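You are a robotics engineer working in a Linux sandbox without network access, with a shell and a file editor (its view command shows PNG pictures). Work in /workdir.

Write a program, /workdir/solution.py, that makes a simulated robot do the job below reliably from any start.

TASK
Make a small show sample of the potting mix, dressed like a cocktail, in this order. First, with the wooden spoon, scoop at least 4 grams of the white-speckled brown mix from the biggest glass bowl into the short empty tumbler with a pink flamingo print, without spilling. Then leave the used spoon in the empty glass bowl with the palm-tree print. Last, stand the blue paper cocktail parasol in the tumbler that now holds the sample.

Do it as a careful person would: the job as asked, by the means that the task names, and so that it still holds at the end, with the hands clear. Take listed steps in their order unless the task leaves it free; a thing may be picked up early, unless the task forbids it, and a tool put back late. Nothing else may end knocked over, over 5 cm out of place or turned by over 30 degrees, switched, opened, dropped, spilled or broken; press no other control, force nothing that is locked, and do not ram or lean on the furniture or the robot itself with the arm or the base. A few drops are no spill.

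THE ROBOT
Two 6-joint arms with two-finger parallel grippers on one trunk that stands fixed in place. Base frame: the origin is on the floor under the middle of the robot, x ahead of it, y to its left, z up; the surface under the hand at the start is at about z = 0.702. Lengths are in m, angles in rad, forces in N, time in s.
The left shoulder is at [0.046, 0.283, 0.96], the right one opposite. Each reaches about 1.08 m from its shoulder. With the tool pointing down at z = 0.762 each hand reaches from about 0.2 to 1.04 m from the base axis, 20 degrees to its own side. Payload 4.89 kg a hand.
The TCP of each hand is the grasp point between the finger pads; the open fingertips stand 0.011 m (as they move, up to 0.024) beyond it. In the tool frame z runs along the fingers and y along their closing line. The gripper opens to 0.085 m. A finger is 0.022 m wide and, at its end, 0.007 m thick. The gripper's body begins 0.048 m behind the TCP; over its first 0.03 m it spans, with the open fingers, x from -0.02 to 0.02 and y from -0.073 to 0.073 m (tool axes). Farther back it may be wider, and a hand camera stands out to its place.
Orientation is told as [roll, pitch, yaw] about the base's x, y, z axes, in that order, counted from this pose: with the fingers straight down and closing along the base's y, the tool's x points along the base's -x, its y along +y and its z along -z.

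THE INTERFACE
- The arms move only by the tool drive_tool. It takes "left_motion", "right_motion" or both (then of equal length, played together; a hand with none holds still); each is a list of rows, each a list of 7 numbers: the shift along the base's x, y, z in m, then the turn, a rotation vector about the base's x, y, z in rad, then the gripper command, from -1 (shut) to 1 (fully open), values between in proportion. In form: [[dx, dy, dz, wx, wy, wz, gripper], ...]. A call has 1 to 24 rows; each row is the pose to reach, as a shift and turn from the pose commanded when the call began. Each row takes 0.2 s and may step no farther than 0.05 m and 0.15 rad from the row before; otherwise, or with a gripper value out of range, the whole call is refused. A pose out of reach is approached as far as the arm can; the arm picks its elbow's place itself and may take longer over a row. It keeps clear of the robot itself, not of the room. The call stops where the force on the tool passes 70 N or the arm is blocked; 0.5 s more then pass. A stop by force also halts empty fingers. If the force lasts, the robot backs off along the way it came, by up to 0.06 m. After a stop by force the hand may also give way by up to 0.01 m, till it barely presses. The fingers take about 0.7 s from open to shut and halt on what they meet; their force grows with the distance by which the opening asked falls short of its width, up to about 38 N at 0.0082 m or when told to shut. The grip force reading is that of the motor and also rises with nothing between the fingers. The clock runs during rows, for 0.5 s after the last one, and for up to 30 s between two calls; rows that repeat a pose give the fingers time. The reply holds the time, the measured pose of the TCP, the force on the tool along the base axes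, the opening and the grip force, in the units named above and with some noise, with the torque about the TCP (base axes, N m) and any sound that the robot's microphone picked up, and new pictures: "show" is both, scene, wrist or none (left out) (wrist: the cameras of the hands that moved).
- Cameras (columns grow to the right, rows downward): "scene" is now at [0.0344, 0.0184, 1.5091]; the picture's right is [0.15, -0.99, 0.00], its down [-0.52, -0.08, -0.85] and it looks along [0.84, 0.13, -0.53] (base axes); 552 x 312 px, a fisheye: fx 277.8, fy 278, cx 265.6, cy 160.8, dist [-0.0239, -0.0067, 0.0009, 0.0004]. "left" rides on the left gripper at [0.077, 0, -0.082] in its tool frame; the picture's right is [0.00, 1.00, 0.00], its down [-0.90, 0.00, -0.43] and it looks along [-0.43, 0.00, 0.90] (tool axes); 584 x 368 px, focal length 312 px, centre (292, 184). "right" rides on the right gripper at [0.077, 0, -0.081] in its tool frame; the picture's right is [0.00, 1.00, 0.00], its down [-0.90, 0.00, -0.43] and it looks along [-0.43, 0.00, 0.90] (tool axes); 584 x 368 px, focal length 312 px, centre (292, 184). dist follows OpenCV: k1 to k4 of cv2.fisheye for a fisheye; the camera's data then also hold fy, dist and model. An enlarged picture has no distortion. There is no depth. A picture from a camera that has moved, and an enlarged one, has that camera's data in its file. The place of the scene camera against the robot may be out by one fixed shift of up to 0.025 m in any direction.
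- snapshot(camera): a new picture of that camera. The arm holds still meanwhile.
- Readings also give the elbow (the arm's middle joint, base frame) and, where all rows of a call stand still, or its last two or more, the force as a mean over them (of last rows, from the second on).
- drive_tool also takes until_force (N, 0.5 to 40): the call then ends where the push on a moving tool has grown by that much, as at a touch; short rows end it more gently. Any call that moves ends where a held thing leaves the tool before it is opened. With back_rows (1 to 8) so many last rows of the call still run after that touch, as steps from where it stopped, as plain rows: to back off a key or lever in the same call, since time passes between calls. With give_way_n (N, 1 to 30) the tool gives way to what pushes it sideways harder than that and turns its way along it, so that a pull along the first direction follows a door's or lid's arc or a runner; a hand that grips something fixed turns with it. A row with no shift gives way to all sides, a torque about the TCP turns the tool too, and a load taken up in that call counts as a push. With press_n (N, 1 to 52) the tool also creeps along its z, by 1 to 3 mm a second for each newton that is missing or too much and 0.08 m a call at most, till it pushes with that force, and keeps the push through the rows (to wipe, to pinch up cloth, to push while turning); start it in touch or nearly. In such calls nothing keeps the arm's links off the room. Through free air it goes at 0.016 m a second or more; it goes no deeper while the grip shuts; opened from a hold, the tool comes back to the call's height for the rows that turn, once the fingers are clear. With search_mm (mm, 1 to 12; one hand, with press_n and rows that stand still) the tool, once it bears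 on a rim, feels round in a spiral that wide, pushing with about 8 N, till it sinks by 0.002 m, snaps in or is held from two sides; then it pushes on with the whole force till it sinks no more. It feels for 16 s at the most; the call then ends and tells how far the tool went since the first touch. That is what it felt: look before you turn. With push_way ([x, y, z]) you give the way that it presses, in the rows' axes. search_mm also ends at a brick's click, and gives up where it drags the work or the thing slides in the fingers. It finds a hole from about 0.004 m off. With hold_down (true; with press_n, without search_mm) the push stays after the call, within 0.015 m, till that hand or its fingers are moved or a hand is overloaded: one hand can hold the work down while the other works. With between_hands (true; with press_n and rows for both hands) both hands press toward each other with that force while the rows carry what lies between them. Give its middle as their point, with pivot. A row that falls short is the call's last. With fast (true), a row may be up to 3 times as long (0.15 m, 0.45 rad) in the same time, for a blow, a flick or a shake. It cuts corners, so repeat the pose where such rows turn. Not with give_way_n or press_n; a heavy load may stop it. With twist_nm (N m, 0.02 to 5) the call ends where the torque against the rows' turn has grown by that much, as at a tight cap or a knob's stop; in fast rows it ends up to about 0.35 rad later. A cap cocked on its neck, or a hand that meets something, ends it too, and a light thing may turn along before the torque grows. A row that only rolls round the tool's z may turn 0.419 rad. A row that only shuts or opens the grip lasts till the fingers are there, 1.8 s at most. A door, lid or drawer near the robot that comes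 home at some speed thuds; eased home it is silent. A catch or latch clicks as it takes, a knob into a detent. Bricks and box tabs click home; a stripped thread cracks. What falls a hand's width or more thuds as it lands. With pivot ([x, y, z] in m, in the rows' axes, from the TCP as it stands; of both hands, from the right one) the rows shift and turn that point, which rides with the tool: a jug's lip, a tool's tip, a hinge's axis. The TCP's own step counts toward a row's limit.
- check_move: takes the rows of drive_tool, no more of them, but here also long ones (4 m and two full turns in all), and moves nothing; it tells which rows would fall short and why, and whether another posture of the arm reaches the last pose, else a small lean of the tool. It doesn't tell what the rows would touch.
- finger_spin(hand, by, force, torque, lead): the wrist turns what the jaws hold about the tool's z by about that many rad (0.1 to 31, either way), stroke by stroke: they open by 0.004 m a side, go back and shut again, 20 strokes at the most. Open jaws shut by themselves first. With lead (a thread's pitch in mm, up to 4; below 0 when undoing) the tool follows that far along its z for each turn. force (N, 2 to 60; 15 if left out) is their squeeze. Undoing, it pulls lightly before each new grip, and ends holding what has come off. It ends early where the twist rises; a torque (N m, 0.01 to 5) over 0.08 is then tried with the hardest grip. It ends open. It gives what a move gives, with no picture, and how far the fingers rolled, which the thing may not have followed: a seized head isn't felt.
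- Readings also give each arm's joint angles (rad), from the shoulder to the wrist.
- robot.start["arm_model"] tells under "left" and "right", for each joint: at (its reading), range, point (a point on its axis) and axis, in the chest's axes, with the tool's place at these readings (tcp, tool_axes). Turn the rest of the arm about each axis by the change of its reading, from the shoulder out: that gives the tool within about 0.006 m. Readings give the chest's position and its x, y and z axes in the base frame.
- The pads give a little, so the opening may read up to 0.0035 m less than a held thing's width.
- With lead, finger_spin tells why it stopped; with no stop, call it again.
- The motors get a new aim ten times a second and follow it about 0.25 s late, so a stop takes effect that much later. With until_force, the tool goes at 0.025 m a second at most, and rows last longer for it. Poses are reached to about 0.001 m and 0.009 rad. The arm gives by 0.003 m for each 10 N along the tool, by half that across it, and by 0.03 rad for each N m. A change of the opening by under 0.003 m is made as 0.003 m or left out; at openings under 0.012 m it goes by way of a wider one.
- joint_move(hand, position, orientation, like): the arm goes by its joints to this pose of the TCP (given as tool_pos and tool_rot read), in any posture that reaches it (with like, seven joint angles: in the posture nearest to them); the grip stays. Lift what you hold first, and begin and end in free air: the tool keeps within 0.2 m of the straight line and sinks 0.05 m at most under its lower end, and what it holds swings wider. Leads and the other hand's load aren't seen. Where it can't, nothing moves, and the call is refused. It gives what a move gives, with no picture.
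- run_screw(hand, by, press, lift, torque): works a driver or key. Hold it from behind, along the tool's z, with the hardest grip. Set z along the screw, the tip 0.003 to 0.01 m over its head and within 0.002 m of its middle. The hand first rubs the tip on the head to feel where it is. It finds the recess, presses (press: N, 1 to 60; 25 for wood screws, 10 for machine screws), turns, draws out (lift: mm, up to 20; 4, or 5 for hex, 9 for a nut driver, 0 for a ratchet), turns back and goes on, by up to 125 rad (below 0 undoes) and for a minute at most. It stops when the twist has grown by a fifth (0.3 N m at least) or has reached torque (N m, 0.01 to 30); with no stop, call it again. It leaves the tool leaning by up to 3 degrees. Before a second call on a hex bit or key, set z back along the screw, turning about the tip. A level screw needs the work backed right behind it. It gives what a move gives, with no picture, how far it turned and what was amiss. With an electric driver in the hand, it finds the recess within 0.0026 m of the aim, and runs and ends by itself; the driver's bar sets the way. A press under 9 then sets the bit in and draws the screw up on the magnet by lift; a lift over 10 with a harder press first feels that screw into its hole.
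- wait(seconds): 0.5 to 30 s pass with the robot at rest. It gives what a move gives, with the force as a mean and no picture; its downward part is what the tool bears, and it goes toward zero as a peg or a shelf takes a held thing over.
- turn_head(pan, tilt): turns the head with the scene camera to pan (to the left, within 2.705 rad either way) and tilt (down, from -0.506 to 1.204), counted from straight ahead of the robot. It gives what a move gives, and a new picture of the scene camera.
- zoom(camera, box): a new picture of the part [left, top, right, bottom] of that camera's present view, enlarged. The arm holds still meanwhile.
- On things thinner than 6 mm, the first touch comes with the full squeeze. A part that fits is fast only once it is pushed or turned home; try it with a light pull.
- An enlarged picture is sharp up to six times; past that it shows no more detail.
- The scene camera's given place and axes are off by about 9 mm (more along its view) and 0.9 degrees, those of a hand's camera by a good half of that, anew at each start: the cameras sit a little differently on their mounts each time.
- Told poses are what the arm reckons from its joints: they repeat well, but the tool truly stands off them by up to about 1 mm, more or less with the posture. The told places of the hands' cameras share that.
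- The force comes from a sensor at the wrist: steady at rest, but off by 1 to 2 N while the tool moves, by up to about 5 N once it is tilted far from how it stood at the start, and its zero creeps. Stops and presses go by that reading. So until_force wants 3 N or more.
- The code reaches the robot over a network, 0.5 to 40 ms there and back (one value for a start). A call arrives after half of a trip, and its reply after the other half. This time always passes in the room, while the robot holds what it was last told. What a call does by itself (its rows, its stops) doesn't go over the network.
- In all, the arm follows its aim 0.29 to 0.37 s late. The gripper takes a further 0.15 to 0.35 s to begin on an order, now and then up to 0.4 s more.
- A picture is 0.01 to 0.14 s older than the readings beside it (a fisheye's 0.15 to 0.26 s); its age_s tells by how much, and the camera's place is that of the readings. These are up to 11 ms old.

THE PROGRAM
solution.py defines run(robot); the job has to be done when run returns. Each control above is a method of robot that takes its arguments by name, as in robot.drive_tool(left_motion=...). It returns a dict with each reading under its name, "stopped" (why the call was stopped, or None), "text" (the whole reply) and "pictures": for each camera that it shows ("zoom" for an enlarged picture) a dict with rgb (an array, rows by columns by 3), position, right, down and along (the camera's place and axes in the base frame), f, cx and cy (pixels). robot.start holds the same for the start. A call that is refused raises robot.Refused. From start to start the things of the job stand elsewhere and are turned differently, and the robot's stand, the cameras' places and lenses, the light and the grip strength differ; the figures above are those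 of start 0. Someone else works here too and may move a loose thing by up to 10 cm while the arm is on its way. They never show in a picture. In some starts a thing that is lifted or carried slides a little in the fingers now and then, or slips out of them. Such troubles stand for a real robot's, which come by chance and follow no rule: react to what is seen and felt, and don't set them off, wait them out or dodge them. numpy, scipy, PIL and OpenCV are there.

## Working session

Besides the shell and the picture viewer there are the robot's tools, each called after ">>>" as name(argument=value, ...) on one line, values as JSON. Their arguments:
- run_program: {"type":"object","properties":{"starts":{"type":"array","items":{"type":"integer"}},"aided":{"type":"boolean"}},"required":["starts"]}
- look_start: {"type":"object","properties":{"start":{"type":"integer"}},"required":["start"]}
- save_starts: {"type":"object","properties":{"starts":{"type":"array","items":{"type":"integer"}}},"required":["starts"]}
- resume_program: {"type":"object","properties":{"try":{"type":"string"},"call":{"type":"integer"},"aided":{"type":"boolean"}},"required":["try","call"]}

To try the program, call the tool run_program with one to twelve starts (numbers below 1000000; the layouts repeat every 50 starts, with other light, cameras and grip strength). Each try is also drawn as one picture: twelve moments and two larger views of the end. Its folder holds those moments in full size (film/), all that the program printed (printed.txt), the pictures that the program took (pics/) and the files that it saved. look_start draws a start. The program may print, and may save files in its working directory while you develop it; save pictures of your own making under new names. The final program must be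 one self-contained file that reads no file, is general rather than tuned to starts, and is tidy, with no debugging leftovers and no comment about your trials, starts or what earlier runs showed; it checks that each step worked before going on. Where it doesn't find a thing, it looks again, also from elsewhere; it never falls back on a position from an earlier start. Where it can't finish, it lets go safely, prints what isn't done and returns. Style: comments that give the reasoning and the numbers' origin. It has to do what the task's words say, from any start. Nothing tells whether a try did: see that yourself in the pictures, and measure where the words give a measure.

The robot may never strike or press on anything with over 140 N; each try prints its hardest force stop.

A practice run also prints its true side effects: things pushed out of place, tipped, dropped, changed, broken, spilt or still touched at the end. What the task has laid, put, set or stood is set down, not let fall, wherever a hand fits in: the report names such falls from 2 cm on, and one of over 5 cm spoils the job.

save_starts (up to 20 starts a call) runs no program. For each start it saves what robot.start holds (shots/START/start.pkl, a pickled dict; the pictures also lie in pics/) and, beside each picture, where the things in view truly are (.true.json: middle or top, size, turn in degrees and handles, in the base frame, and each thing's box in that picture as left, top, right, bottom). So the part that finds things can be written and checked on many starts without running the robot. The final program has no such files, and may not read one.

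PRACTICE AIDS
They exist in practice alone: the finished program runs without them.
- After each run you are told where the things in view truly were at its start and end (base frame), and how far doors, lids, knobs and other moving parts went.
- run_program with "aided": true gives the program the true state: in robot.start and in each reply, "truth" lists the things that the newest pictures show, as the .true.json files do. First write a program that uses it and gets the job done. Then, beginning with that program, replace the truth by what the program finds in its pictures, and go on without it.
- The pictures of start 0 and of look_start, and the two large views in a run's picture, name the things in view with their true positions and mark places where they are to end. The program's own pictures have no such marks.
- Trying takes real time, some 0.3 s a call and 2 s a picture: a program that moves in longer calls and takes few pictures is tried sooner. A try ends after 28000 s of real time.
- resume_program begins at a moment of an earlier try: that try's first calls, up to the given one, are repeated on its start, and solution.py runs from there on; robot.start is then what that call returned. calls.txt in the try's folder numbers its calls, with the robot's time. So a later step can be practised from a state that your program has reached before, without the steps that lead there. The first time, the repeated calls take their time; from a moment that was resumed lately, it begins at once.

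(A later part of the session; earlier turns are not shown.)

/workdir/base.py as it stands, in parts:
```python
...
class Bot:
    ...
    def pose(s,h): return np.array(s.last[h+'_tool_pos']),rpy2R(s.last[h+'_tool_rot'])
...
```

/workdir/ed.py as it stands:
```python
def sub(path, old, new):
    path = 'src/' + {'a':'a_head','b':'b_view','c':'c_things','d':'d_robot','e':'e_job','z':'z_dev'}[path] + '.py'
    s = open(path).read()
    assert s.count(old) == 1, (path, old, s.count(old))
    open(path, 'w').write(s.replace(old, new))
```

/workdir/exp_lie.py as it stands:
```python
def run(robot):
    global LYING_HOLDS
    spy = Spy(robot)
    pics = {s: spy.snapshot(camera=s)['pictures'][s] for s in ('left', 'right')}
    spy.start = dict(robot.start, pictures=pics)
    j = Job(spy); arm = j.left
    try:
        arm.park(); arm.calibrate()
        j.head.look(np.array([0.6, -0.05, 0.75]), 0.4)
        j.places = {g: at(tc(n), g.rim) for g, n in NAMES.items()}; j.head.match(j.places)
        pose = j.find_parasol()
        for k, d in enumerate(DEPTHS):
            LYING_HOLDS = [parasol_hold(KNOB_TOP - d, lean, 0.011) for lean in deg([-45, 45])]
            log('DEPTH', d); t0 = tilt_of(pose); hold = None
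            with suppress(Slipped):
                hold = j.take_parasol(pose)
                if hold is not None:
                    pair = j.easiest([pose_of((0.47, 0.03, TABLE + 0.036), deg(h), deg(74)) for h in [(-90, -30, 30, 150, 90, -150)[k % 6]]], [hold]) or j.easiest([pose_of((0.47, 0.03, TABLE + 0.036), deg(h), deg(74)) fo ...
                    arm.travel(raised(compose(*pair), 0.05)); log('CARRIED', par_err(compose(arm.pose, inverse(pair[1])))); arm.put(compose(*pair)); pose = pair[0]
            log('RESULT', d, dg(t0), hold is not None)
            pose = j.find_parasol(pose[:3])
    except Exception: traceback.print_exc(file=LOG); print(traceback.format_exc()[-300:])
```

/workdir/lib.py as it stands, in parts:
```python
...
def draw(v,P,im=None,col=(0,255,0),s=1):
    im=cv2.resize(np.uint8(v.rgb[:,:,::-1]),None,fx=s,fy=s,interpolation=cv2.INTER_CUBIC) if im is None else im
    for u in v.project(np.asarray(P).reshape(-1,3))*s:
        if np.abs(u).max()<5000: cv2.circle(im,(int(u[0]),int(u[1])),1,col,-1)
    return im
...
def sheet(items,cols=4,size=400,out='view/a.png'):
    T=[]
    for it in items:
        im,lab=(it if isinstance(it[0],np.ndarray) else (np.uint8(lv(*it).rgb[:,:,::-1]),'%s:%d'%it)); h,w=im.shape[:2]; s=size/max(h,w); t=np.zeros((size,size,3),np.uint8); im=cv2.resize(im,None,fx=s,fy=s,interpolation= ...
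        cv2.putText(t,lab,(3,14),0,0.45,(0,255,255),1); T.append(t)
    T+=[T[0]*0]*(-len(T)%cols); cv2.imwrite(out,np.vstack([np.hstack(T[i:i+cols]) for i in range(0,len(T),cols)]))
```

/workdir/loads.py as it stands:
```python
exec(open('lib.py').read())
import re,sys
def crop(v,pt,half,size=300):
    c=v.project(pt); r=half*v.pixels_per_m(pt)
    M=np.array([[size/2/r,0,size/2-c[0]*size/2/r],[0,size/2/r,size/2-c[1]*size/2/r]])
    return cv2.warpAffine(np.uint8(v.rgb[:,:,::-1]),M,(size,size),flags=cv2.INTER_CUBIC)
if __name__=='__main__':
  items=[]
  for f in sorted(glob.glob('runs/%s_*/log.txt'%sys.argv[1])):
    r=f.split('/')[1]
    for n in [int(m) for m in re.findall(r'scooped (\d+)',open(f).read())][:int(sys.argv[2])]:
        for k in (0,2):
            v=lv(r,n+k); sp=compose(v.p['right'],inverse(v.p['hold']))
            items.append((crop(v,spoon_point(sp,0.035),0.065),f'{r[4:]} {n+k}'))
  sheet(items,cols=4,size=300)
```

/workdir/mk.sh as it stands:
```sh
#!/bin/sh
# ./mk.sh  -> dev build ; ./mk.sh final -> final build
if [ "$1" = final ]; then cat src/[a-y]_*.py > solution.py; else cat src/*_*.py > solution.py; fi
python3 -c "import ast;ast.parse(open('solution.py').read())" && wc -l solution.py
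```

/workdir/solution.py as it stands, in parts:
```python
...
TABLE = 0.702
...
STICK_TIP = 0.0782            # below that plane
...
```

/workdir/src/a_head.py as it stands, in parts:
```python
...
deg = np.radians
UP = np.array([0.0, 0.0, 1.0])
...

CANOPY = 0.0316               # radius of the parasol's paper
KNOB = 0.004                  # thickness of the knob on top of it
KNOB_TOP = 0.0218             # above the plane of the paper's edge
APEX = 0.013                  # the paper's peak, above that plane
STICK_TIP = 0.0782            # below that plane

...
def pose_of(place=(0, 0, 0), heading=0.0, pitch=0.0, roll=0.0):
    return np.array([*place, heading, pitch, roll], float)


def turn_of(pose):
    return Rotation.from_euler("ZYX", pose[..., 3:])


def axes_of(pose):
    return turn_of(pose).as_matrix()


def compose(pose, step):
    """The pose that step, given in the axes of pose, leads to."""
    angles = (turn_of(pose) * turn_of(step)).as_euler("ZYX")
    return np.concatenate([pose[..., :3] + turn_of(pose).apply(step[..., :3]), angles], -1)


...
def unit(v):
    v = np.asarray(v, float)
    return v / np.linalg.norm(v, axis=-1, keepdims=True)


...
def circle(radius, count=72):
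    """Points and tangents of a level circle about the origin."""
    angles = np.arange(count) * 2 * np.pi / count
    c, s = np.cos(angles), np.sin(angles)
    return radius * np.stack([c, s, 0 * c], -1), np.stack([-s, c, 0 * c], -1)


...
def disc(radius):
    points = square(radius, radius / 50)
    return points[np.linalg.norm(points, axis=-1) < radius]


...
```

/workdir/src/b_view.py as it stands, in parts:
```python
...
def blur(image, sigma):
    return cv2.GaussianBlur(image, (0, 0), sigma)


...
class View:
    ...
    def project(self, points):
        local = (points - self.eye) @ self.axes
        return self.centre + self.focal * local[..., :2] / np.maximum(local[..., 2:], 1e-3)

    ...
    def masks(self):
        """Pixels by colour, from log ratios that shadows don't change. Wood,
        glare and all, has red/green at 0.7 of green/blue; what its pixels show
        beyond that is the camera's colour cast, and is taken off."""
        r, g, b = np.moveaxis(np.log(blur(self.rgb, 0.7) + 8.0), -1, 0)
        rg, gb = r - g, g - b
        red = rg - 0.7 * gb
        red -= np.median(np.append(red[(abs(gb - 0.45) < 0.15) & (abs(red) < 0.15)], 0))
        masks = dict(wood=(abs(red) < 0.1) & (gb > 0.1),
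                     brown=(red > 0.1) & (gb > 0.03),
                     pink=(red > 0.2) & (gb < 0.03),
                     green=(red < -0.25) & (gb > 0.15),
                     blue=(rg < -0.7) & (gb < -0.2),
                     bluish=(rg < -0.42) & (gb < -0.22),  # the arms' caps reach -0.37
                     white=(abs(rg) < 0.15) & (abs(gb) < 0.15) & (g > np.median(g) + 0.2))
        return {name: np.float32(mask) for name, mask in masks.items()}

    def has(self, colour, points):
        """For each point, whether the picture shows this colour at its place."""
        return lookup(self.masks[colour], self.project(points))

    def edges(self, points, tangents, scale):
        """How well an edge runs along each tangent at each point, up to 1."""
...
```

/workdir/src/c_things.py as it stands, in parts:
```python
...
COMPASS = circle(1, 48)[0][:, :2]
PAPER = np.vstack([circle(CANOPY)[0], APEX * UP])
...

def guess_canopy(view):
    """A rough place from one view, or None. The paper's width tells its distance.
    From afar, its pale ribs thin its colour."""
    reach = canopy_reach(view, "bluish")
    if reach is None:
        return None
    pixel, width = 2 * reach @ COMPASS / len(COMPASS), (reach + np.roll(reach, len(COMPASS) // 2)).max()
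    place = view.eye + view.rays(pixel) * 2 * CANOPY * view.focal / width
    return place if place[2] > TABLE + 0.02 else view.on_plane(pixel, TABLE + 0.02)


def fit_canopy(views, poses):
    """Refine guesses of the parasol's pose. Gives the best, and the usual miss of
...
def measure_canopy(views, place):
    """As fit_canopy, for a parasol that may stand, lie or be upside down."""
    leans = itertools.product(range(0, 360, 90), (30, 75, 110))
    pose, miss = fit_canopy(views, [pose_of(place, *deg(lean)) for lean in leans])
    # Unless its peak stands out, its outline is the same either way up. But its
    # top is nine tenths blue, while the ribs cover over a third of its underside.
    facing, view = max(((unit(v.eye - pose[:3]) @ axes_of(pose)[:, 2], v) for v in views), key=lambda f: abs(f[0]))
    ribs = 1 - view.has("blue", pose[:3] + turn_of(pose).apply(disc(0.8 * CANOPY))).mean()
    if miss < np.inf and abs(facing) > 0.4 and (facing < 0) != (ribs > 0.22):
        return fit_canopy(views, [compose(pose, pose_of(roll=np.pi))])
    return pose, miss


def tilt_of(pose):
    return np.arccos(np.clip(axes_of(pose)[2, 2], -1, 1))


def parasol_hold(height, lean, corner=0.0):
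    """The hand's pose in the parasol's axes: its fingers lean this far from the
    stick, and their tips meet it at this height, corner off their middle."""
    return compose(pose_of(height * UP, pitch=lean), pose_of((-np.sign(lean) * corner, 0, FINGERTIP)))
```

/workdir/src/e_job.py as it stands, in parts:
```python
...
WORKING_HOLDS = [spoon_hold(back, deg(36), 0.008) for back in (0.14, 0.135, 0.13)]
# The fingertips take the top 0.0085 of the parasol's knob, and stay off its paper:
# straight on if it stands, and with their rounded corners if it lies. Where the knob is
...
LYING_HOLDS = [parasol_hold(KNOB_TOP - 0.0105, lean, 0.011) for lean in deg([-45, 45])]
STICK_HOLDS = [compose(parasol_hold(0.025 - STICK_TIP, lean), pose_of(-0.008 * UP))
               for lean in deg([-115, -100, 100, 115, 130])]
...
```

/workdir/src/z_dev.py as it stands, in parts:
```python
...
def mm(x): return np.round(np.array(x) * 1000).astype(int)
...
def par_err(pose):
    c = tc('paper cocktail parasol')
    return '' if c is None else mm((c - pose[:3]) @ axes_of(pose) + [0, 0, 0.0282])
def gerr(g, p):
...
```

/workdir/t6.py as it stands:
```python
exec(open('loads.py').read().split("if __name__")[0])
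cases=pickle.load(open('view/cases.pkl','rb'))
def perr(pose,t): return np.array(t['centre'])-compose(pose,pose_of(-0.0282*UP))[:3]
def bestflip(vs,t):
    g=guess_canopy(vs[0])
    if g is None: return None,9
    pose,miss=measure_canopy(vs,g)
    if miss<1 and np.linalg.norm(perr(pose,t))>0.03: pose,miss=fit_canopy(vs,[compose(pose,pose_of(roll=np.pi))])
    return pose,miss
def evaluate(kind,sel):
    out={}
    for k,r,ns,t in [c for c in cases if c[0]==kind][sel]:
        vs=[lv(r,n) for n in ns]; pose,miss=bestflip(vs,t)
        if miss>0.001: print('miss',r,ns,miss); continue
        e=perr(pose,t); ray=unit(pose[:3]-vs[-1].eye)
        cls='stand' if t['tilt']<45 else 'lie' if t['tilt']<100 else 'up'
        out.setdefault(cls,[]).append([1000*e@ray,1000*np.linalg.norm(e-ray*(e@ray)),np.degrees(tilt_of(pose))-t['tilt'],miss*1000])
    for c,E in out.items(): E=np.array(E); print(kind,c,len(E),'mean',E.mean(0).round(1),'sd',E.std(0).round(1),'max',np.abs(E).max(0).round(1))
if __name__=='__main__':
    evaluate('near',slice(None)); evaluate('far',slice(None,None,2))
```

```bash
cd /workdir && cat > t7.py <<'E'
exec(open('t6.py').read().split("if __name__")[0].replace("""exec(open('loads.py').read().split(\"""","") if False else open('t6.py').read().rsplit("if __name__",1)[0])
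MODE=sys.argv[1]; CANOPY=float(sys.argv[2]); APEX=float(sys.argv[3]); PAPER = np.vstack([circle(CANOPY)[0], APEX * UP])
def canopy_reach(view,colour=None):
    blue = np.uint8(view.masks["bluish"])
    joint = np.ones((max(5, int(np.sqrt(blue.sum()) / 7)) | 1,) * 2)
    patches, _ = cv2.findContours(cv2.morphologyEx(blue, cv2.MORPH_CLOSE, joint), cv2.RETR_EXTERNAL, cv2.CHAIN_APPROX_SIMPLE)
    corner = np.array(blue.shape[::-1]) - 1
    edge = max((p for p in patches if np.all((p > 0) & (p < corner))), key=cv2.contourArea, default=None)
    if edge is None or cv2.contourArea(edge) < 40: return None
    if MODE=='bluish': return ((edge[:, 0] + 0.5) @ COMPASS.T).max(0)
    patch=cv2.fillConvexPoly(0*blue,cv2.convexHull(edge),1)
    near=cv2.dilate(patch,np.ones((5,5)))>0
    tone=blur(view.rgb[...,2]-view.rgb[...,0],0.7)
    if MODE=='fix': thr=15
    else:
        ring=(cv2.dilate(patch,np.ones((13,13)))>0)&~near
        thr=max(5,(np.median(tone[(patch*blue)>0])+np.median(tone[ring]))/2)
    return ((np.argwhere(near&(tone>thr))[:,::-1]+0.5)@COMPASS.T).max(0)
evaluate('near',slice(None)); evaluate('far',slice(None,None,2))
E
for a in "bluish 0.032 0.013" "fix 0.0323 0.013" "mid 0.0323 0.013"; do (python3 t7.py $a > "view/o_$(echo $a|tr ' ' _).txt" 2>&1 &) ; done; sleep 45; tail -n 12 view/o_*.txt; nproc
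```

```text
==> view/o_bluish_0.032_0.013.txt <==
near up 6 mean [-6.7  3.4 -0.1  0.2] sd [1.3 0.6 0.2 0. ] max [9.4 4.3 0.3 0.3]
near lie 26 mean [-4.1  3.5  0.4  0.2] sd [1.5 1.4 0.6 0. ] max [5.6 4.9 1.8 0.3]
near stand 20 mean [ 0.5  1.5 -1.1  0.2] sd [1.8 0.6 1.  0.1] max [2.9 2.9 2.9 0.4]
far up 2 mean [-9.4  4.7 -1.9  0.2] sd [0.2 0.1 0.1 0. ] max [9.6 4.8 2.  0.2]
far stand 6 mean [-2.3  3.2  0.1  0.2] sd [0.7 0.9 0.6 0. ] max [3.3 4.2 0.9 0.2]
far lie 17 mean [-6.7  4.8  0.5  0.3] sd [2.6 1.7 0.7 0.2] max [14.   7.   1.9  0.8]

==> view/o_fix_0.0323_0.013.txt <==
near up 6 mean [-6.1  3.3  0.2  0.2] sd [1.3 0.6 0.2 0. ] max [9.  4.2 0.7 0.3]
near lie 26 mean [-3.9  3.6  0.   0.2] sd [1.8 1.4 0.6 0. ] max [5.7 5.  1.5 0.3]
near stand 20 mean [-0.1  1.7 -0.2  0.2] sd [1.3 0.6 0.7 0.1] max [2.3 3.1 1.5 0.3]
far up 2 mean [-8.7  3.3  0.9  0.1] sd [0.1 0.1 0.1 0. ] max [8.8 3.4 1.  0.2]
far stand 6 mean [-1.2  3.6 -1.9  0.2] sd [0.6 1.1 1.3 0. ] max [2.1 5.2 4.  0.2]
far lie 17 mean [-5.1  4.8 -0.7  0.2] sd [1.2 1.9 1.  0.1] max [8.5 7.2 3.1 0.4]

==> view/o_mid_0.0323_0.013.txt <==
near up 6 mean [-7.3  3.4  0.1  0.2] sd [1.1 0.6 0.1 0. ] max [9.8 4.3 0.3 0.3]
near lie 26 mean [-4.   3.6  0.1  0.2] sd [1.5 1.5 0.7 0. ] max [5.4 5.  1.7 0.3]
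near stand 20 mean [-1.6  1.4 -0.5  0.2] sd [0.9 0.6 0.6 0.1] max [3.  2.7 1.5 0.3]
far up 2 mean [-9.2  4.1 -0.8  0.2] sd [0.3 0.1 0.2 0.1] max [9.5 4.2 1.  0.2]
far stand 6 mean [-2.   3.5 -0.5  0.1] sd [0.5 1.  0.7 0. ] max [2.6 4.8 1.4 0.2]
far lie 17 mean [-6.   4.8  0.1  0.3] sd [2.2 1.7 0.4 0.2] max [11.7  7.   1.   0.7]
2
```

```bash
cd /workdir && cat > t8.py <<'E'
exec(open('t7.py').read().rsplit("evaluate('near'",1)[0])
A=[];b=[];cls=[]
for k,r,ns,t in [c for c in cases if c[0]=='near']:
    vs=[lv(r,n) for n in ns]; pose,miss=bestflip(vs,t)
    e=perr(pose,t); ray=pose[:3]-np.mean([v.eye for v in vs],0)
    A.append(np.c_[ray,axes_of(pose)[:,2]]); b.append(e); cls.append('stand' if t['tilt']<45 else 'lie' if t['tilt']<100 else 'up')
A=np.array(A);b=np.array(b);cls=np.array(cls); w=np.array([1/np.sqrt((cls==c).sum()) for c in cls])
x=np.linalg.lstsq((A*w[:,None,None]).reshape(-1,2),(b*w[:,None]).ravel(),rcond=None)[0]
print(MODE,'CANOPY ->',CANOPY*(1+x[0]),'centre below plane',0.0282-x[1])
R=(b-A@x)*1000
for c in set(cls): print(c,R[cls==c].mean(0).round(1),R[cls==c].std(0).round(1),np.abs(R[cls==c]).max(0).round(1))
E
python3 t8.py fix 0.0323 0.013 > view/o1.txt & python3 t8.py mid 0.0323 0.013 > view/o2.txt; wait; python3 t8.py bluish 0.032 0.013; cat view/o1.txt view/o2.txt
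```

```text
bluish CANOPY -> 0.03126154965297786 centre below plane 0.032383014832018296
up [-0.3  0.3 -0.5] [0.7 0.6 0.4] [1.6 1.7 1. ]
stand [ 1.4 -0.2 -0.3] [1.7 0.6 1.1] [4.2 1.3 2. ]
lie [-0.9 -0.2  1.4] [0.3 0.5 0.9] [1.8 1.7 2.8]
fix CANOPY -> 0.03157581453557223 centre below plane 0.03224018455923681
lie [-0.9 -0.2  1.4] [0.4 0.3 1. ] [1.4 1.3 2.6]
stand [ 0.7 -0.2 -0.3] [1.3 0.6 0.9] [3.1 1.3 1.7]
up [-0.2 -0.  -0.7] [0.7 0.7 0.4] [1.7 1.4 1.1]
mid CANOPY -> 0.03143349435644034 centre below plane 0.03216220495952112
stand [ 0.4 -0.2  0.1] [1.1 0.6 0.6] [2.4 1.4 1. ]
up [-0.3  0.2 -0.5] [0.6 0.7 0.3] [1.5 1.7 0.8]
lie [-0.9 -0.2  0.6] [0.5 0.3 0.7] [1.5 1.1 1.7]
```

```bash
cd /workdir && cat > t9.py <<'E'
exec(open('t7.py').read().rsplit("evaluate('near'",1)[0])
items=[]
L=[c for c in cases if c[0]=='near']
pick=[c for c in L if c[3]['tilt']>45 and c[3]['tilt']<100]
for k,r,ns,t in [pick[0],pick[5],pick[8],pick[12],[c for c in L if c[3]['tilt']>100][0],L[-1]]:
    vs=[lv(r,n) for n in ns]; pose,miss=bestflip(vs,t); v=vs[0]; print(r,ns,miss)
    s=3; im=cv2.resize(np.uint8(v.rgb[:,:,::-1]),None,fx=s,fy=s,interpolation=cv2.INTER_CUBIC)
    P=lambda z: compose(pose,pose_of(z*UP))[:3]
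    for p,c in [(P(0.0178),(0,0,255)),(P(APEX),(0,255,0)),(P(-0.0822),(0,0,255)),(P(0.0093),(255,0,255))]: cv2.circle(im,tuple(np.int32(v.project(p)*s)),3,c,-1)
    draw(v,pose[:3]+turn_of(pose).apply(circle(CANOPY)[0]),im,s=s)
    c=np.int32(v.project(pose[:3])*s); im=np.pad(im,((400,400),(400,400),(0,0)))[c[1]:c[1]+800,c[0]:c[0]+800]
    items.append((im,r+str(ns)))
sheet(items,cols=3,size=480)
E
python3 t9.py mid 0.0314 0.013
```

```text
038_start18 [14, 15, 16] 0.00028994814000185705
040_start18 [35, 36, 37] 0.00018384099815793023
041_start18 [13, 14, 15] 0.0003531786426352448
041_start18 [37, 38, 39] 0.00015596983946359908
036_start18 [7, 8, 9] 0.00030856649666558716
033_start19 [45, 46, 47] 0.00018451721211051067
```

View /workdir/view/a.png

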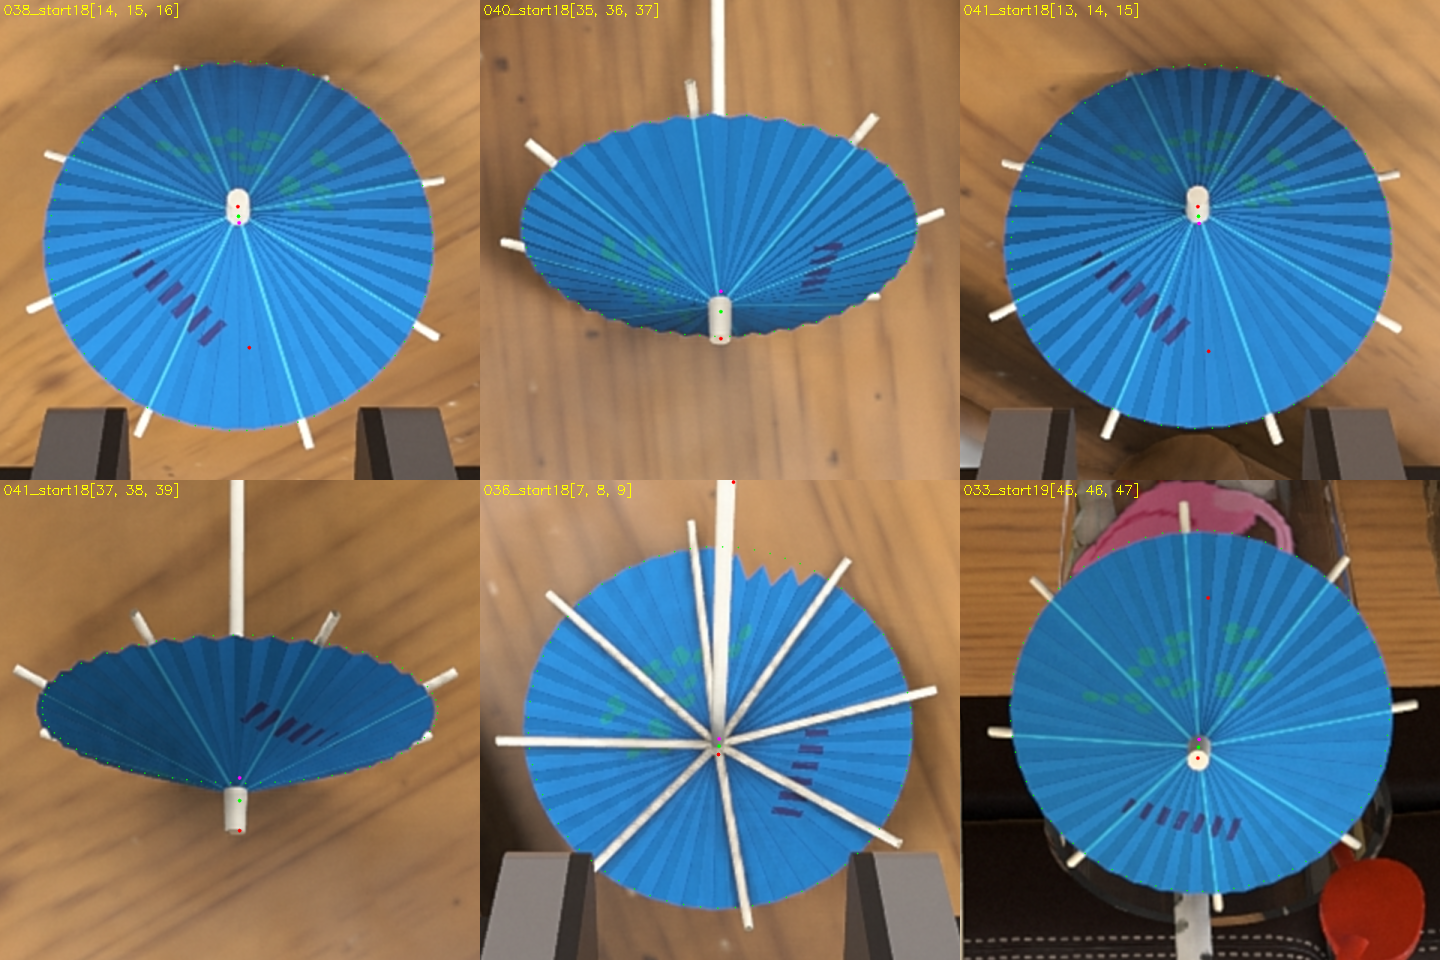

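```bash
cd /workdir && python3 - <<'E'
from ed import sub
sub('a','''CANOPY = 0.0316 ''','''CANOPY = 0.0314 ''')
sub('a','KNOB_TOP = 0.0218 ','KNOB_TOP = 0.018  ')
sub('a','APEX = 0.013  ','APEX = 0.0113 ')
sub('a','STICK_TIP = 0.0782 ','STICK_TIP = 0.082  ')
sub('z','[0, 0, 0.0282]','[0, 0, 0.0322]')
sub('b','''                     blue=(rg < -0.7) & (gb < -0.2),
                     bluish=(rg < -0.42) & (gb < -0.22),  # the arms' caps reach -0.37
''','''                     blue=(rg < -0.42) & (gb < -0.22),  # the arms' caps reach -0.37
''')
s=open('src/c_things.py').read()
a=s.index('def canopy_reach'); b=s.index('def guess_canopy')
s=s[:a]+'''def canopy_reach(view):
    """How far the largest blue patch reaches, in pixels, in each direction of the
    compass; or None. A patch that runs out of the picture doesn't count, since
    its size is unknown."""
    blue = np.uint8(view.masks["blue"])
    # From below, the ribs cut the paper into sectors, which are joined again.
    joint = np.ones((max(5, int(np.sqrt(blue.sum()) / 7)) | 1,) * 2)
    patches, _ = cv2.findContours(cv2.morphologyEx(blue, cv2.MORPH_CLOSE, joint),
                                  cv2.RETR_EXTERNAL, cv2.CHAIN_APPROX_SIMPLE)
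    corner = np.array(blue.shape[::-1]) - 1
    edge = max((p for p in patches if np.all((p > 0) & (p < corner))), key=cv2.contourArea, default=None)
    if edge is None or cv2.contourArea(edge) < 40:
        return None
    # However blurred, the true edge lies half way between the tones on its two sides.
    patch = cv2.fillConvexPoly(0 * blue, cv2.convexHull(edge), 1)
    near, around = (cv2.dilate(patch, np.ones((size, size))) > 0 for size in (5, 13))
    tone = blur(view.rgb[..., 2] - view.rgb[..., 0], 0.7)
    half = (np.median(tone[patch * blue > 0]) + np.median(tone[around & ~near])) / 2
    pixels = np.argwhere(near & (tone > max(half, 5)))[:, ::-1] + 0.5
    return (pixels @ COMPASS.T).max(0) if len(pixels) else None


'''+s[b:]
s=s.replace('''The paper's width tells its distance.
    From afar, its pale ribs thin its colour."""
    reach = canopy_reach(view, "bluish")''','''The paper's width tells its distance."""
    reach = canopy_reach(view)''')
open('src/c_things.py','w').write(s)
E
cat > t10.py <<'E'
exec(open('t6.py').read().rsplit("if __name__",1)[0].replace('0.0282','0.0322'))
def evid(vs,pose):
    ax=axes_of(pose)[:,2]; out=[]
    pts=pose[:3]-np.linspace(0.03,0.075,20)[:,None]*ax
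    for sc in (0.002,0.004):
        out.append(np.mean([v.edges(pts,ax,sc).mean() for v in vs]))
    rib=[(unit(v.eye-pose[:3])@ax, 1-v.has('blue',pose[:3]+turn_of(pose).apply(disc(0.8*CANOPY))).mean()) for v in vs]
    return np.r_[out,np.ravel(rib)].round(2)
for k,r,ns,t in [c for c in cases if c[0]=='far'][::]:
    if r.startswith('041') and ns[0]>50: continue
    vs=[lv(r,n) for n in ns]; pose,miss=bestflip(vs,t)
    if miss>0.001: print('miss',r,ns,miss); continue
    other,m2=fit_canopy(vs,[compose(pose,pose_of(roll=np.pi))])
    print(r[:3],ns,t['tilt'],mm(perr(pose,t)),evid(vs,pose),evid(vs,other)[:2],'%.2f %.2f'%(miss*1e3,m2*1e3))
E
python3 t10.py
```

```text
036 [4, 5] 148 [-1.7  2.   2.3] [ 0.67  0.55 -0.9   0.33 -0.99  0.28] [0.4 0.3] 0.24 0.24
037 [4, 5] 148 [-2.1  1.2  3.2] [ 0.67  0.56 -0.91  0.33 -0.99  0.28] [0.42 0.31] 0.31 0.32
038 [4, 5] 148 [-1.8  1.3  2.5] [ 0.68  0.56 -0.91  0.33 -0.99  0.28] [0.4  0.31] 0.36 0.36
038 [11, 12] 70 [0.  2.4 5.2] [0.74 0.69 0.39 0.   0.19 0.02] [0.03 0.05] 0.17 0.16
038 [19, 20] 10 [1.8 0.8 4. ] [0.21 0.11 0.98 0.04 0.97 0.07] [ 0.02 -0.  ] 0.31 0.31
039 [4, 5] 148 [-2.5  1.3  3.7] [ 0.61  0.5  -0.91  0.34 -0.99  0.28] [0.5  0.32] 0.32 0.32
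039 [11, 12] 70 [-0.6  1.8  5.7] [0.74 0.68 0.39 0.   0.2  0.02] [0.03 0.05] 0.17 0.17
039 [17, 18] 70 [-0.3  1.6  4.8] [0.74 0.7  0.38 0.   0.2  0.02] [0.02 0.04] 0.21 0.22
039 [23, 24] 70 [0.3 1.8 4.9] [0.75 0.68 0.38 0.   0.29 0.  ] [-0.04 -0.06] 0.22 0.23
039 [31, 32] 16 [2.2 1.4 4.1] [0.25 0.12 0.96 0.03 0.99 0.06] [ 0.16 -0.02] 0.20 0.20
039 [36, 37] 16 [3.  4.6 4.8] [0.17 0.15 0.99 0.03 0.98 0.08] [0.18 0.05] 0.31 0.32
039 [44, 45] 6 [-3.1  1.8  4. ] [0.26 0.16 0.94 0.06 0.81 0.09] [-0.06 -0.16] 0.26 0.27
039 [48, 49] 31 [-2.2  2.1  3.7] [0.59 0.48 0.77 0.05 0.52 0.1 ] [-0.05 -0.06] 0.30 0.31
039 [55, 56] 19 [1.9 1.1 3.7] [0.22 0.05 0.95 0.02 0.95 0.08] [ 0.02 -0.15] 0.28 0.29
039 [60, 61] 19 [1.8 1.1 4.5] [0.22 0.   0.96 0.02 0.97 0.08] [ 0.03 -0.01] 0.21 0.21
040 [4, 5] 148 [-1.9  0.6  3. ] [ 0.72  0.61 -0.92  0.33 -0.99  0.27] [0.44 0.27] 0.43 0.43
040 [11, 12] 70 [-0.7  1.7  4.5] [0.74 0.67 0.39 0.   0.26 0.01] [-0.01 -0.02] 0.14 0.16
040 [19, 20] 10 [1.6 1.2 4. ] [0.12 0.1  0.98 0.03 0.96 0.11] [ 0.02 -0.02] 0.18 0.18
040 [24, 25] 10 [1.4 1.3 2.9] [0.19 0.17 0.99 0.02 0.99 0.08] [0.13 0.07] 0.24 0.24
040 [32, 33] 70 [-1.5  1.5  5.4] [0.73 0.67 0.39 0.01 0.66 0.07] [0.03 0.02] 0.29 0.29
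040 [38, 39] 70 [-1.3  2.2  6.5] [0.71 0.67 0.4  0.01 0.66 0.07] [0.04 0.01] 0.33 0.33
040 [44, 45] 70 [-2.4  1.5  8.3] [0.71 0.69 0.39 0.01 0.65 0.07] [0.03 0.01] 0.29 0.29
040 [52, 53] 13 [1.2 0.8 5.3] [0.05 0.03 0.98 0.03 0.96 0.08] [0.11 0.  ] 0.26 0.26
040 [57, 58] 13 [1.6 1.3 4.6] [0.12 0.12 0.98 0.04 0.99 0.07] [0.19 0.06] 0.24 0.24
040 [65, 66] 75 [-0.5  1.8  4.4] [ 0.75  0.69  0.2   0.   -0.12  0.37] [0.04 0.07] 0.18 0.26
040 [67, 68] 75 [-0.2  1.4  6.8] [ 0.72  0.68  0.21  0.   -0.12  0.33] [0.04 0.08] 0.21 0.45
040 [71, 72] 75 [-0.7  2.3  4.5] [ 0.77  0.7   0.19  0.   -0.13  0.37] [0.04 0.08] 0.18 0.23
040 [78, 79] 75 [-0.7  2.2  5.9] [ 0.76  0.68  0.2   0.   -0.12  0.38] [0.04 0.06] 0.22 0.43
040 [81, 82] 75 [-0.8  2.   5.7] [ 0.77  0.69  0.16  0.   -0.15  0.37] [0.04 0.07] 0.18 0.31
041 [4, 5] 148 [2.5 0.  5.8] [ 0.35  0.34 -0.89  0.34 -0.98  0.28] [0.31 0.11] 0.44 0.45
041 [10, 11] 70 [-0.4  1.9  4.6] [0.54 0.51 0.44 0.01 0.68 0.05] [-0.01 -0.04] 0.22 0.23
041 [16, 17] 70 [-1.1  2.1  5.6] [0.8  0.73 0.31 0.   0.41 0.01] [-0.02 -0.03] 0.25 0.28
041 [22, 23] 70 [-1.   2.1  4.6] [0.79 0.74 0.3  0.   0.4  0.01] [-0.02 -0.03] 0.21 0.21
041 [28, 29] 70 [-1.   1.4  5.1] [0.76 0.71 0.33 0.   0.39 0.01] [-0.03 -0.04] 0.19 0.21
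041 [34, 35] 70 [-1.   1.4  5.2] [0.77 0.71 0.31 0.   0.37 0.01] [-0.04 -0.04] 0.16 0.17
041 [40, 41] 70 [-0.9  1.6  6. ] [0.75 0.7  0.31 0.   0.37 0.01] [-0.04 -0.04] 0.20 0.22
041 [46, 47] 70 [-1.   1.7  5.2] [0.76 0.71 0.31 0.   0.38 0.01] [-0.03 -0.04] 0.20 0.19
```

```bash
cd /workdir && python3 - <<'E'
from ed import sub
s=open('src/c_things.py').read()
a=s.index("    pose, miss = fit_canopy(views, [pose_of(place, *deg(lean)) for lean in leans])"); b=s.index('def tilt_of')
s=s[:a]+'''    fit = fit_canopy(views, [pose_of(place, *deg(lean)) for lean in leans])

    def likeness(fit):
        """The paper's outline is much the same either way up. But from the side the
        stick shows, and its top is 0.9 blue while the ribs leave 0.7 of its underside."""
        middle, axes = fit[0][:3], axes_of(fit[0])
        stick = middle - np.linspace(0.03, 0.075, 20)[:, None] * axes[:, 2]
        paper = middle + disc(0.8 * CANOPY) @ axes.T
        return sum(view.edges(stick, axes[:, 2], 0.004).mean()
                   + 2 * unit(view.eye - middle) @ axes[:, 2] * (view.has("blue", paper).mean() - 0.8)
                   for view in views)

    return max(fit, fit_canopy(views, [compose(fit[0], pose_of(roll=np.pi))]), key=likeness)


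'''+s[b:]
open('src/c_things.py','w').write(s)
s=open('src/e_job.py').read()
a=s.index("# The fingertips take the top 0.0085"); b=s.index('STICK_HOLDS = ')
s=s[:a]+'''# The fingertips take the parasol's knob right down to its paper: straight on if
# it stands, and at the paper's own slope if it lies. Where the knob is out of
# reach, they reach 0.008 past the stick, 0.025 from its tip, at leans that keep
# the camera off the table when it is laid down.
STANDING_HOLDS = [parasol_hold(APEX - 0.0005, 0)]
LYING_HOLDS = [parasol_hold(APEX, lean, 0.005) for lean in deg([-22, 22])]
'''+s[b:]
open('src/e_job.py','w').write(s)
sub('a','KNOB_TOP = 0.018              # above the plane of the paper\'s edge\n','')
sub('a',"# the paper's peak, above that plane","# the paper's peak, above the plane of its edge")
E
grep -n "KNOB\|APEX\|STICK_TIP" src/a_head.py
cat > t10.py <<'E'
exec(open('t6.py').read().rsplit("if __name__",1)[0].replace('0.0282','0.0322'))
bad=0
for k,r,ns,t in [c for c in cases if c[0]=='far']:
    vs=[lv(r,n) for n in ns]; pose,miss=measure_canopy(vs,guess_canopy(vs[0]))
    if miss>0.001 or np.linalg.norm(perr(pose,t))>0.009: print(r,ns,miss,mm(perr(pose,t)))
evaluate('near',slice(None))
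E
python3 t10.py
python3 - <<'E'
s=open('/workdir/exp_lie.py').read()
s=s.replace("parasol_hold(KNOB_TOP - d, lean, 0.011) for lean in deg([-45, 45])","parasol_hold(APEX - d, lean, 0.005) for lean in deg([-22, 22])")
open('/workdir/exp_lie.py','w').write(s)
E
./mk.sh; cat exp_lie.py >> solution.py; echo "DEPTHS=[0]*13" >> solution.py
```

```text
44:KNOB = 0.004                  # thickness of the knob on top of it
45:APEX = 0.0113                 # the paper's peak, above the plane of its edge
46:STICK_TIP = 0.082             # below that plane
near up 6 mean [0.1 0.6 0.6 0.2] sd [0.9 0.4 0.9 0.1] max [1.7 1.3 2.6 0.3]
near lie 26 mean [-1.3  1.3 -0.9  0.2] sd [0.7 0.4 0.9 0.1] max [4.3 2.6 4.2 0.4]
near stand 20 mean [-0.5  0.9  0.1  0.2] sd [1.  0.6 0.7 0.1] max [2.4 2.6 1.7 0.3]
1421 solution.py
```

>>> resume_program(try="033_start18", call=160, aided=true)

```text
start 18: the program ran to its end; ended at 298 s after 78 calls; force stops 0; side effects: none; picture: runs/042_start18/film.png
truly, at the start (base frame, m): wooden spoon middle [0.545, -0.165, 0.71], turned 88.0 degrees; big palm-print bowl middle [0.9, -0.106, 0.758], turned -90.0 degrees; flamingo tumbler middle [0.331, -0.028, 0.745], turned 107.0 degrees; medium palm-print bowl middle [0.675, -0.175, 0.742], turned -85.0 degrees; paper cocktail parasol middle [0.921, 0.119, 0.83], turned -85.0 degrees; flour scoop middle [0.565, 0.13, 0.723], turned -86.0 degrees; small flamingo bowl middle [0.71, 0.195, 0.738], turned -35.0 degrees; small nursery pot middle [0.595, -0.42, 0.744], turned -90.0 degrees; plain glass tumbler middle [0.615, 0.325, 0.745], turned -20.0 degrees; potted climbing plant middle [0.79, -0.37, 0.815], turned -90.0 degrees; small palm-print bowl middle [0.725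, 0.025, 0.738], turned -70.0 degrees; palm-print tumbler middle [0.74, 0.335, 0.745], turned 0.0 degrees
truly, at the end (base frame, m): wooden spoon middle [0.602, -0.196, 0.788], turned 14.0 degrees; big palm-print bowl middle [0.9, -0.106, 0.758], turned -90.0 degrees; flamingo tumbler middle [0.331, -0.028, 0.745], turned 107.0 degrees; medium palm-print bowl middle [0.675, -0.175, 0.742], turned -85.0 degrees; paper cocktail parasol middle [0.499, 0.024, 0.745], turned -179.0 degrees; flour scoop middle [0.565, 0.13, 0.723], turned -86.0 degrees; small palm-print bowl middle [0.725, 0.025, 0.738], turned -70.0 degrees; small flamingo bowl middle [0.71, 0.195, 0.738], turned -35.0 degrees; left table drawer middle [0.455, 0.007, 0.597], slid to 0.0 (shut 0.0, open 0.3); small nursery pot middle [0.595, -0.42, 0.744], turned -90.0 degrees; plain glass tumbler middle [0.615, 0.325, 0.745], turned -20.0 degrees
truly, parts that move: left table drawer slides from 0 (shut) to 300 (open) mm: 0 at the start, 0 to 0 on the way, 0 at the end
n all(self.drive(part, **options) for part in np.split(poses, calls))
               ~~~~~~~~~~^^^^^^^^^^^^^^^^^
  File "solution.py", line 681, in drive
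    raise GiveUp(f"the {self.side} arm stopped short ({stopped or 'out of reach'})")
<run_path>.GiveUp: the left arm stopped short (out of reach)
```

```bash
cd /workdir && cat runs/042*/log.txt | grep -E 'canopy [0-9]+ 3|RESULT|CARRIED|taken|take_parasol|Error|GiveUp|stop:|easiest 2' | cut -c1-110 | head -120
```

```text
248.2   canopy 9 3 [513  51 718] 148.4 148 miss 0.2 [0 0 0]
253.2    stop: stopped in row 6 (left hand): the held t take_parasol
253.2 RESULT 0 151.9 False
271.9   canopy 15 3 [515  51 718] 148.4 148 miss 0.1 [1 0 0]
277.4 parasol taken True 0.004 [ 0  0 -1]
279.2    stop: stopped in row 7 (left hand): the held t 
279.2 RESULT 0 152.2 True
297.8    text: left hand out of reach, approached as far as the arm can: row 10 (row 10: joint 6 at its end (1
    hold = j.take_parasol(pose)
  File "solution.py", line 1251, in take_parasol
    raise GiveUp(f"the {self.side} arm stopped short ({stopped or 'out of reach'})")
<run_path>.GiveUp: the left arm stopped short (out of reach)
```

```bash
cd /workdir && cat runs/042*/log.txt | grep -E 'easiest|check|text|MOVED' | cut -c1-220; python3 - <<'E'
import pickle,numpy as np
M=pickle.load(open('shots/0/start.pkl','rb'))['arm_model']
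for h in ('left','right'): print(h,np.round(M[h]['range'],2).tolist(), M[h]['at'])
E
```

```text
236.0   easiest 5 (array([  0, -12, -67]), array([-99. , -26.3,  19.7]))
259.8   easiest 5 (array([  0,  12, -67]), array([-98.4, -26.1,  18.4]))
277.4    check: 1.309 rad; another posture of the arm reaches the last pose)
277.4    check: 0.087 rad; another posture of the arm reaches the last pose)
277.4    check: 1.152 rad; another posture of the arm reaches the last pose)
277.4   easiest 1 None
277.4    check: 1.222 rad; another posture of the arm reaches the last pose)
277.4    check: 1.396 rad; another posture of the arm reaches the last pose)
277.4   easiest 1 (array([-12,  -3, -67]), array([ 28.6,  53.9, -25. ]))
279.2    text: heard: thud 
285.7    check: 0.157 rad; another posture of the arm reaches the last pose)
285.7    check: 0.349 rad; another posture of the arm reaches the last pose)
285.7   easiest 5 (array([ -9,   9, -67]), array([143.6, -20.6,  -8.7]))
297.8    text: left hand out of reach, approached as far as the arm can: row 10 (row 10: joint 6 at its end (1 is at the shoulder); short by 0.003 m and 0.052 rad) take_parasol>close_in
left [[-2.97, 2.97], [-1.66, 1.95], [0.0, 0.0], [0.03, 2.86], [-1.15, 4.76], [-2.97, 2.97], [-3.05, 3.05]] [0.1014, 0.2789, 0.0, 1.39312, 1.6729, 1.5708, 0.1014]
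right [[-2.97, 2.97], [-1.66, 1.95], [0.0, 0.0], [0.03, 2.86], [-1.15, 4.76], [-2.97, 2.97], [-3.05, 3.05]] [-0.21293, 0.10263, 0.0, 1.65003, 1.75301, 1.57062, -0.2131]
```

```bash
cd /workdir && python3 - <<'E'
from ed import sub
sub('e','''            if points[:, 2].min() < TABLE + 0.001:
                return np.inf
''','''            # The wrist's turn ends near the headings that point back at its shoulder.
            if points[:, 2].min() < TABLE + 0.001 or not deg(-150) < hand[3] < deg(120):
                return np.inf
''')
sub('e',"they reach 0.008 past the stick, 0.025 from its tip","they reach 0.012 past the stick, 0.035 from its tip")
sub('e',"parasol_hold(0.025 - STICK_TIP, lean), pose_of(-0.008 * UP))","parasol_hold(0.035 - STICK_TIP, lean), pose_of(-0.012 * UP))")
E
./mk.sh; cat exp_lie.py >> solution.py; echo "DEPTHS=[0]*13" >> solution.py
```

```text
1422 solution.py
```

>>> resume_program(try="033_start18", call=160, aided=true)

```text
start 18: the program ran to its end; ended at 644 s after 362 calls; force stops 0; side effects: parasol was dropped, not set down; picture: runs/043_start18/film.png
truly, at the start (base frame, m): wooden spoon middle [0.545, -0.165, 0.71], turned 88.0 degrees; big palm-print bowl middle [0.9, -0.106, 0.758], turned -90.0 degrees; flamingo tumbler middle [0.331, -0.028, 0.745], turned 107.0 degrees; medium palm-print bowl middle [0.675, -0.175, 0.742], turned -85.0 degrees; paper cocktail parasol middle [0.921, 0.119, 0.83], turned -85.0 degrees; flour scoop middle [0.565, 0.13, 0.723], turned -86.0 degrees; small flamingo bowl middle [0.71, 0.195, 0.738], turned -35.0 degrees; small nursery pot middle [0.595, -0.42, 0.744], turned -90.0 degrees; plain glass tumbler middle [0.615, 0.325, 0.745], turned -20.0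 degrees; potted climbing plant middle [0.79, -0.37, 0.815], turned -90.0 degrees; small palm-print bowl middle [0.725, 0.025, 0.738], turned -70.0 degrees; palm-print tumbler middle [0.74, 0.335, 0.745], turned 0.0 degrees
truly, at the end (base frame, m): wooden spoon middle [0.602, -0.196, 0.788], turned 14.0 degrees; big palm-print bowl middle [0.9, -0.106, 0.758], turned -90.0 degrees; flamingo tumbler middle [0.331, -0.028, 0.745], turned 107.0 degrees; medium palm-print bowl middle [0.675, -0.175, 0.742], turned -85.0 degrees; paper cocktail parasol middle [0.477, 0.065, 0.72], turned 16.0 degrees; flour scoop middle [0.565, 0.13, 0.723], turned -86.0 degrees; small palm-print bowl middle [0.725, 0.025, 0.738], turned -70.0 degrees; left table drawer middle [0.455, 0.007, 0.597], slid to 0.0 (shut 0.0, open 0.3); small nursery pot middle [0.595, -0.42, 0.744], turned -90.0 degrees
truly, parts that move: left table drawer slides from 0 (shut) to 300 (open) mm: 0 at the start, 0 to 0 on the way, 0 at the end
```

```bash
cd /workdir && cat runs/043*/log.txt | grep -E 'canopy [0-9]+ 3|RESULT|CARRIED|taken|take_parasol|Error|GiveUp|stop:|easiest 2' | cut -c1-110 | head -120
```

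```text
247.9   canopy 9 3 [513  51 718] 148.3 148 miss 0.2 [0 0 0]
253.4    stop: stopped in row 6 (left hand): the held t take_parasol
253.4 RESULT 0 149.9 False
267.0   canopy 15 3 [517  18 717] 148.8 148 miss 0.2 [-1  0  1]
272.3 parasol taken True 0.004 [-2  1  0]
280.5 CARRIED [-4 -1 -1]
286.6 RESULT 0 149.4 True
296.1   easiest 2 (array([ 1, -4, 35]), array([-69.9,  43.8,  20.4]))
302.9   canopy 21 3 [468  40 731] 70.3 70 miss 0.2 [0 0 1]
306.2    * MOVED paper cocktail parasol [0 6 1] tilt 70 take_parasol
307.7    stop: stopped in row 6 (left hand): the held t take_parasol
307.7 RESULT 0 68.4 False
316.9   easiest 2 (array([-1,  4, 35]), array([-70.6,  44.1,  19.5]))
323.8   canopy 27 3 [469  47 730] 70.2 70 miss 0.1 [-1  0  1]
327.2    * MOVED paper cocktail parasol [-1  6  0] tilt 70 take_parasol
329.0 parasol taken True 0.0032 [-1  1 -4]
333.8    stop: stopped in row 20 (left hand): the held  
333.8 RESULT 0 68.5 True
341.8   easiest 2 (array([-4,  0, 35]), array([-17. , -45.4, -19. ]))
349.6   canopy 33 3 [ 535 -104  731] 65.8 70 miss 0.2 [-2  1  0]
354.9 parasol taken True 0.0032 [ 1  0 -1]
361.4 CARRIED [ 2  0 -3]
367.2 RESULT 0 69.6 True
377.6   easiest 2 (array([-3, -3, 35]), array([ 40.9,  27.4, -50.4]))
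387.7   canopy 39 3 [471  26 731] 70.3 70 miss 0.1 [-2  0  0]
393.1 parasol taken True 0.0032 [-1 -1  0]
395.2 CARRIED [-2  0 -1]
401.4 RESULT 0 69.3 True
410.5   easiest 2 (array([-4, -1, 35]), array([ 27.7,  20.2, -56.7]))
418.7   canopy 45 3 [480  25 731] 70.1 70 miss 0.1 [-2  0  0]
423.9 parasol taken True 0.0032 [-3 -2 -2]
439.0 CARRIED [-3 -1 -2]
444.9 RESULT 0 69.6 True
454.1   easiest 2 (array([-4, -1, 35]), array([-65.8,  45.2,  15.8]))
464.4   canopy 51 3 [480  38 730] 70.0 70 miss 0.2 [ 0 -1  1]
469.6 parasol taken True 0.0032 [-2 -1 -1]
472.4 CARRIED [-3 -1 -1]
478.5 RESULT 0 68.7 True
482.5   easiest 2 (array([-4,  0, 35]), array([-13.8,  45.4,  14.9]))
488.7   canopy 57 3 [466  35 730] 69.8 70 miss 0.1 [-1 -1  1]
492.3    * MOVED paper cocktail parasol [-7  1  0] tilt 70 take_parasol
494.1 parasol taken True 0.0032 [-5 -1 -4]
497.2 CARRIED [-5  0 -5]
503.3 RESULT 0 68.7 True
507.2   easiest 2 (array([-4,  0, 35]), array([ 17.2,  45.3, -19.3]))
513.8   canopy 63 3 [457  32 730] 69.6 70 miss 0.2 [-1  1  0]
519.2 parasol taken True 0.0032 [-4  1 -2]
522.3 CARRIED [-3  1 -2]
528.2 RESULT 0 69.6 True
537.3   easiest 2 (array([-4, -1, 35]), array([ 27.3,  18. , -57.9]))
545.7   canopy 69 3 [476  23 731] 70.4 70 miss 0.2 [-1  1  0]
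550.9 parasol taken True 0.0032 [-1  1 -1]
553.6 CARRIED [-1  1 -1]
559.7 RESULT 0 69.3 True
568.9   easiest 2 (array([ 4,  2, 35]), array([ 34.2,  23.7, -53.6]))
577.1   canopy 75 3 [471  27 731] 70.2 70 miss 0.1 [1 0 0]
582.5 parasol taken True 0.0032 [ 1  0 -1]
584.9 CARRIED [ 0  0 -1]
590.9 RESULT 0 69.3 True
600.0   easiest 2 (array([-4, -2, 35]), array([ 34.2,  23.9, -53.7]))
608.3   canopy 81 3 [473  26 731] 70.3 70 miss 0.1 [-1  1  0]
613.7 parasol taken True 0.0032 [-1  0 -2]
628.9 CARRIED [-1  0 -1]
634.8 RESULT 0 69.5 True
```

```bash
cd /workdir && python3 - <<'E'
from ed import sub
sub('e',"LYING_HOLDS = [parasol_hold(APEX, lean, 0.005)","LYING_HOLDS = [parasol_hold(APEX + 0.001, lean, 0.005)")
sub('e',"""# it stands, and at the paper's own slope if it lies. Where the knob is out of
# reach, they reach 0.012 past the stick, 0.035 from its tip, at leans that keep
# the camera off the table when it is laid down.""","""# it stands; and if it lies, at the paper's own slope and just clear of it, since a
# touch would send it skidding. Where the knob is out of reach, they reach 0.012
# past the stick, at leans that keep the camera off the table when it is laid down.""")
E
./mk.sh; rm -rf src_bak3; cp -r src src_bak3
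```

```text
1422 solution.py
```

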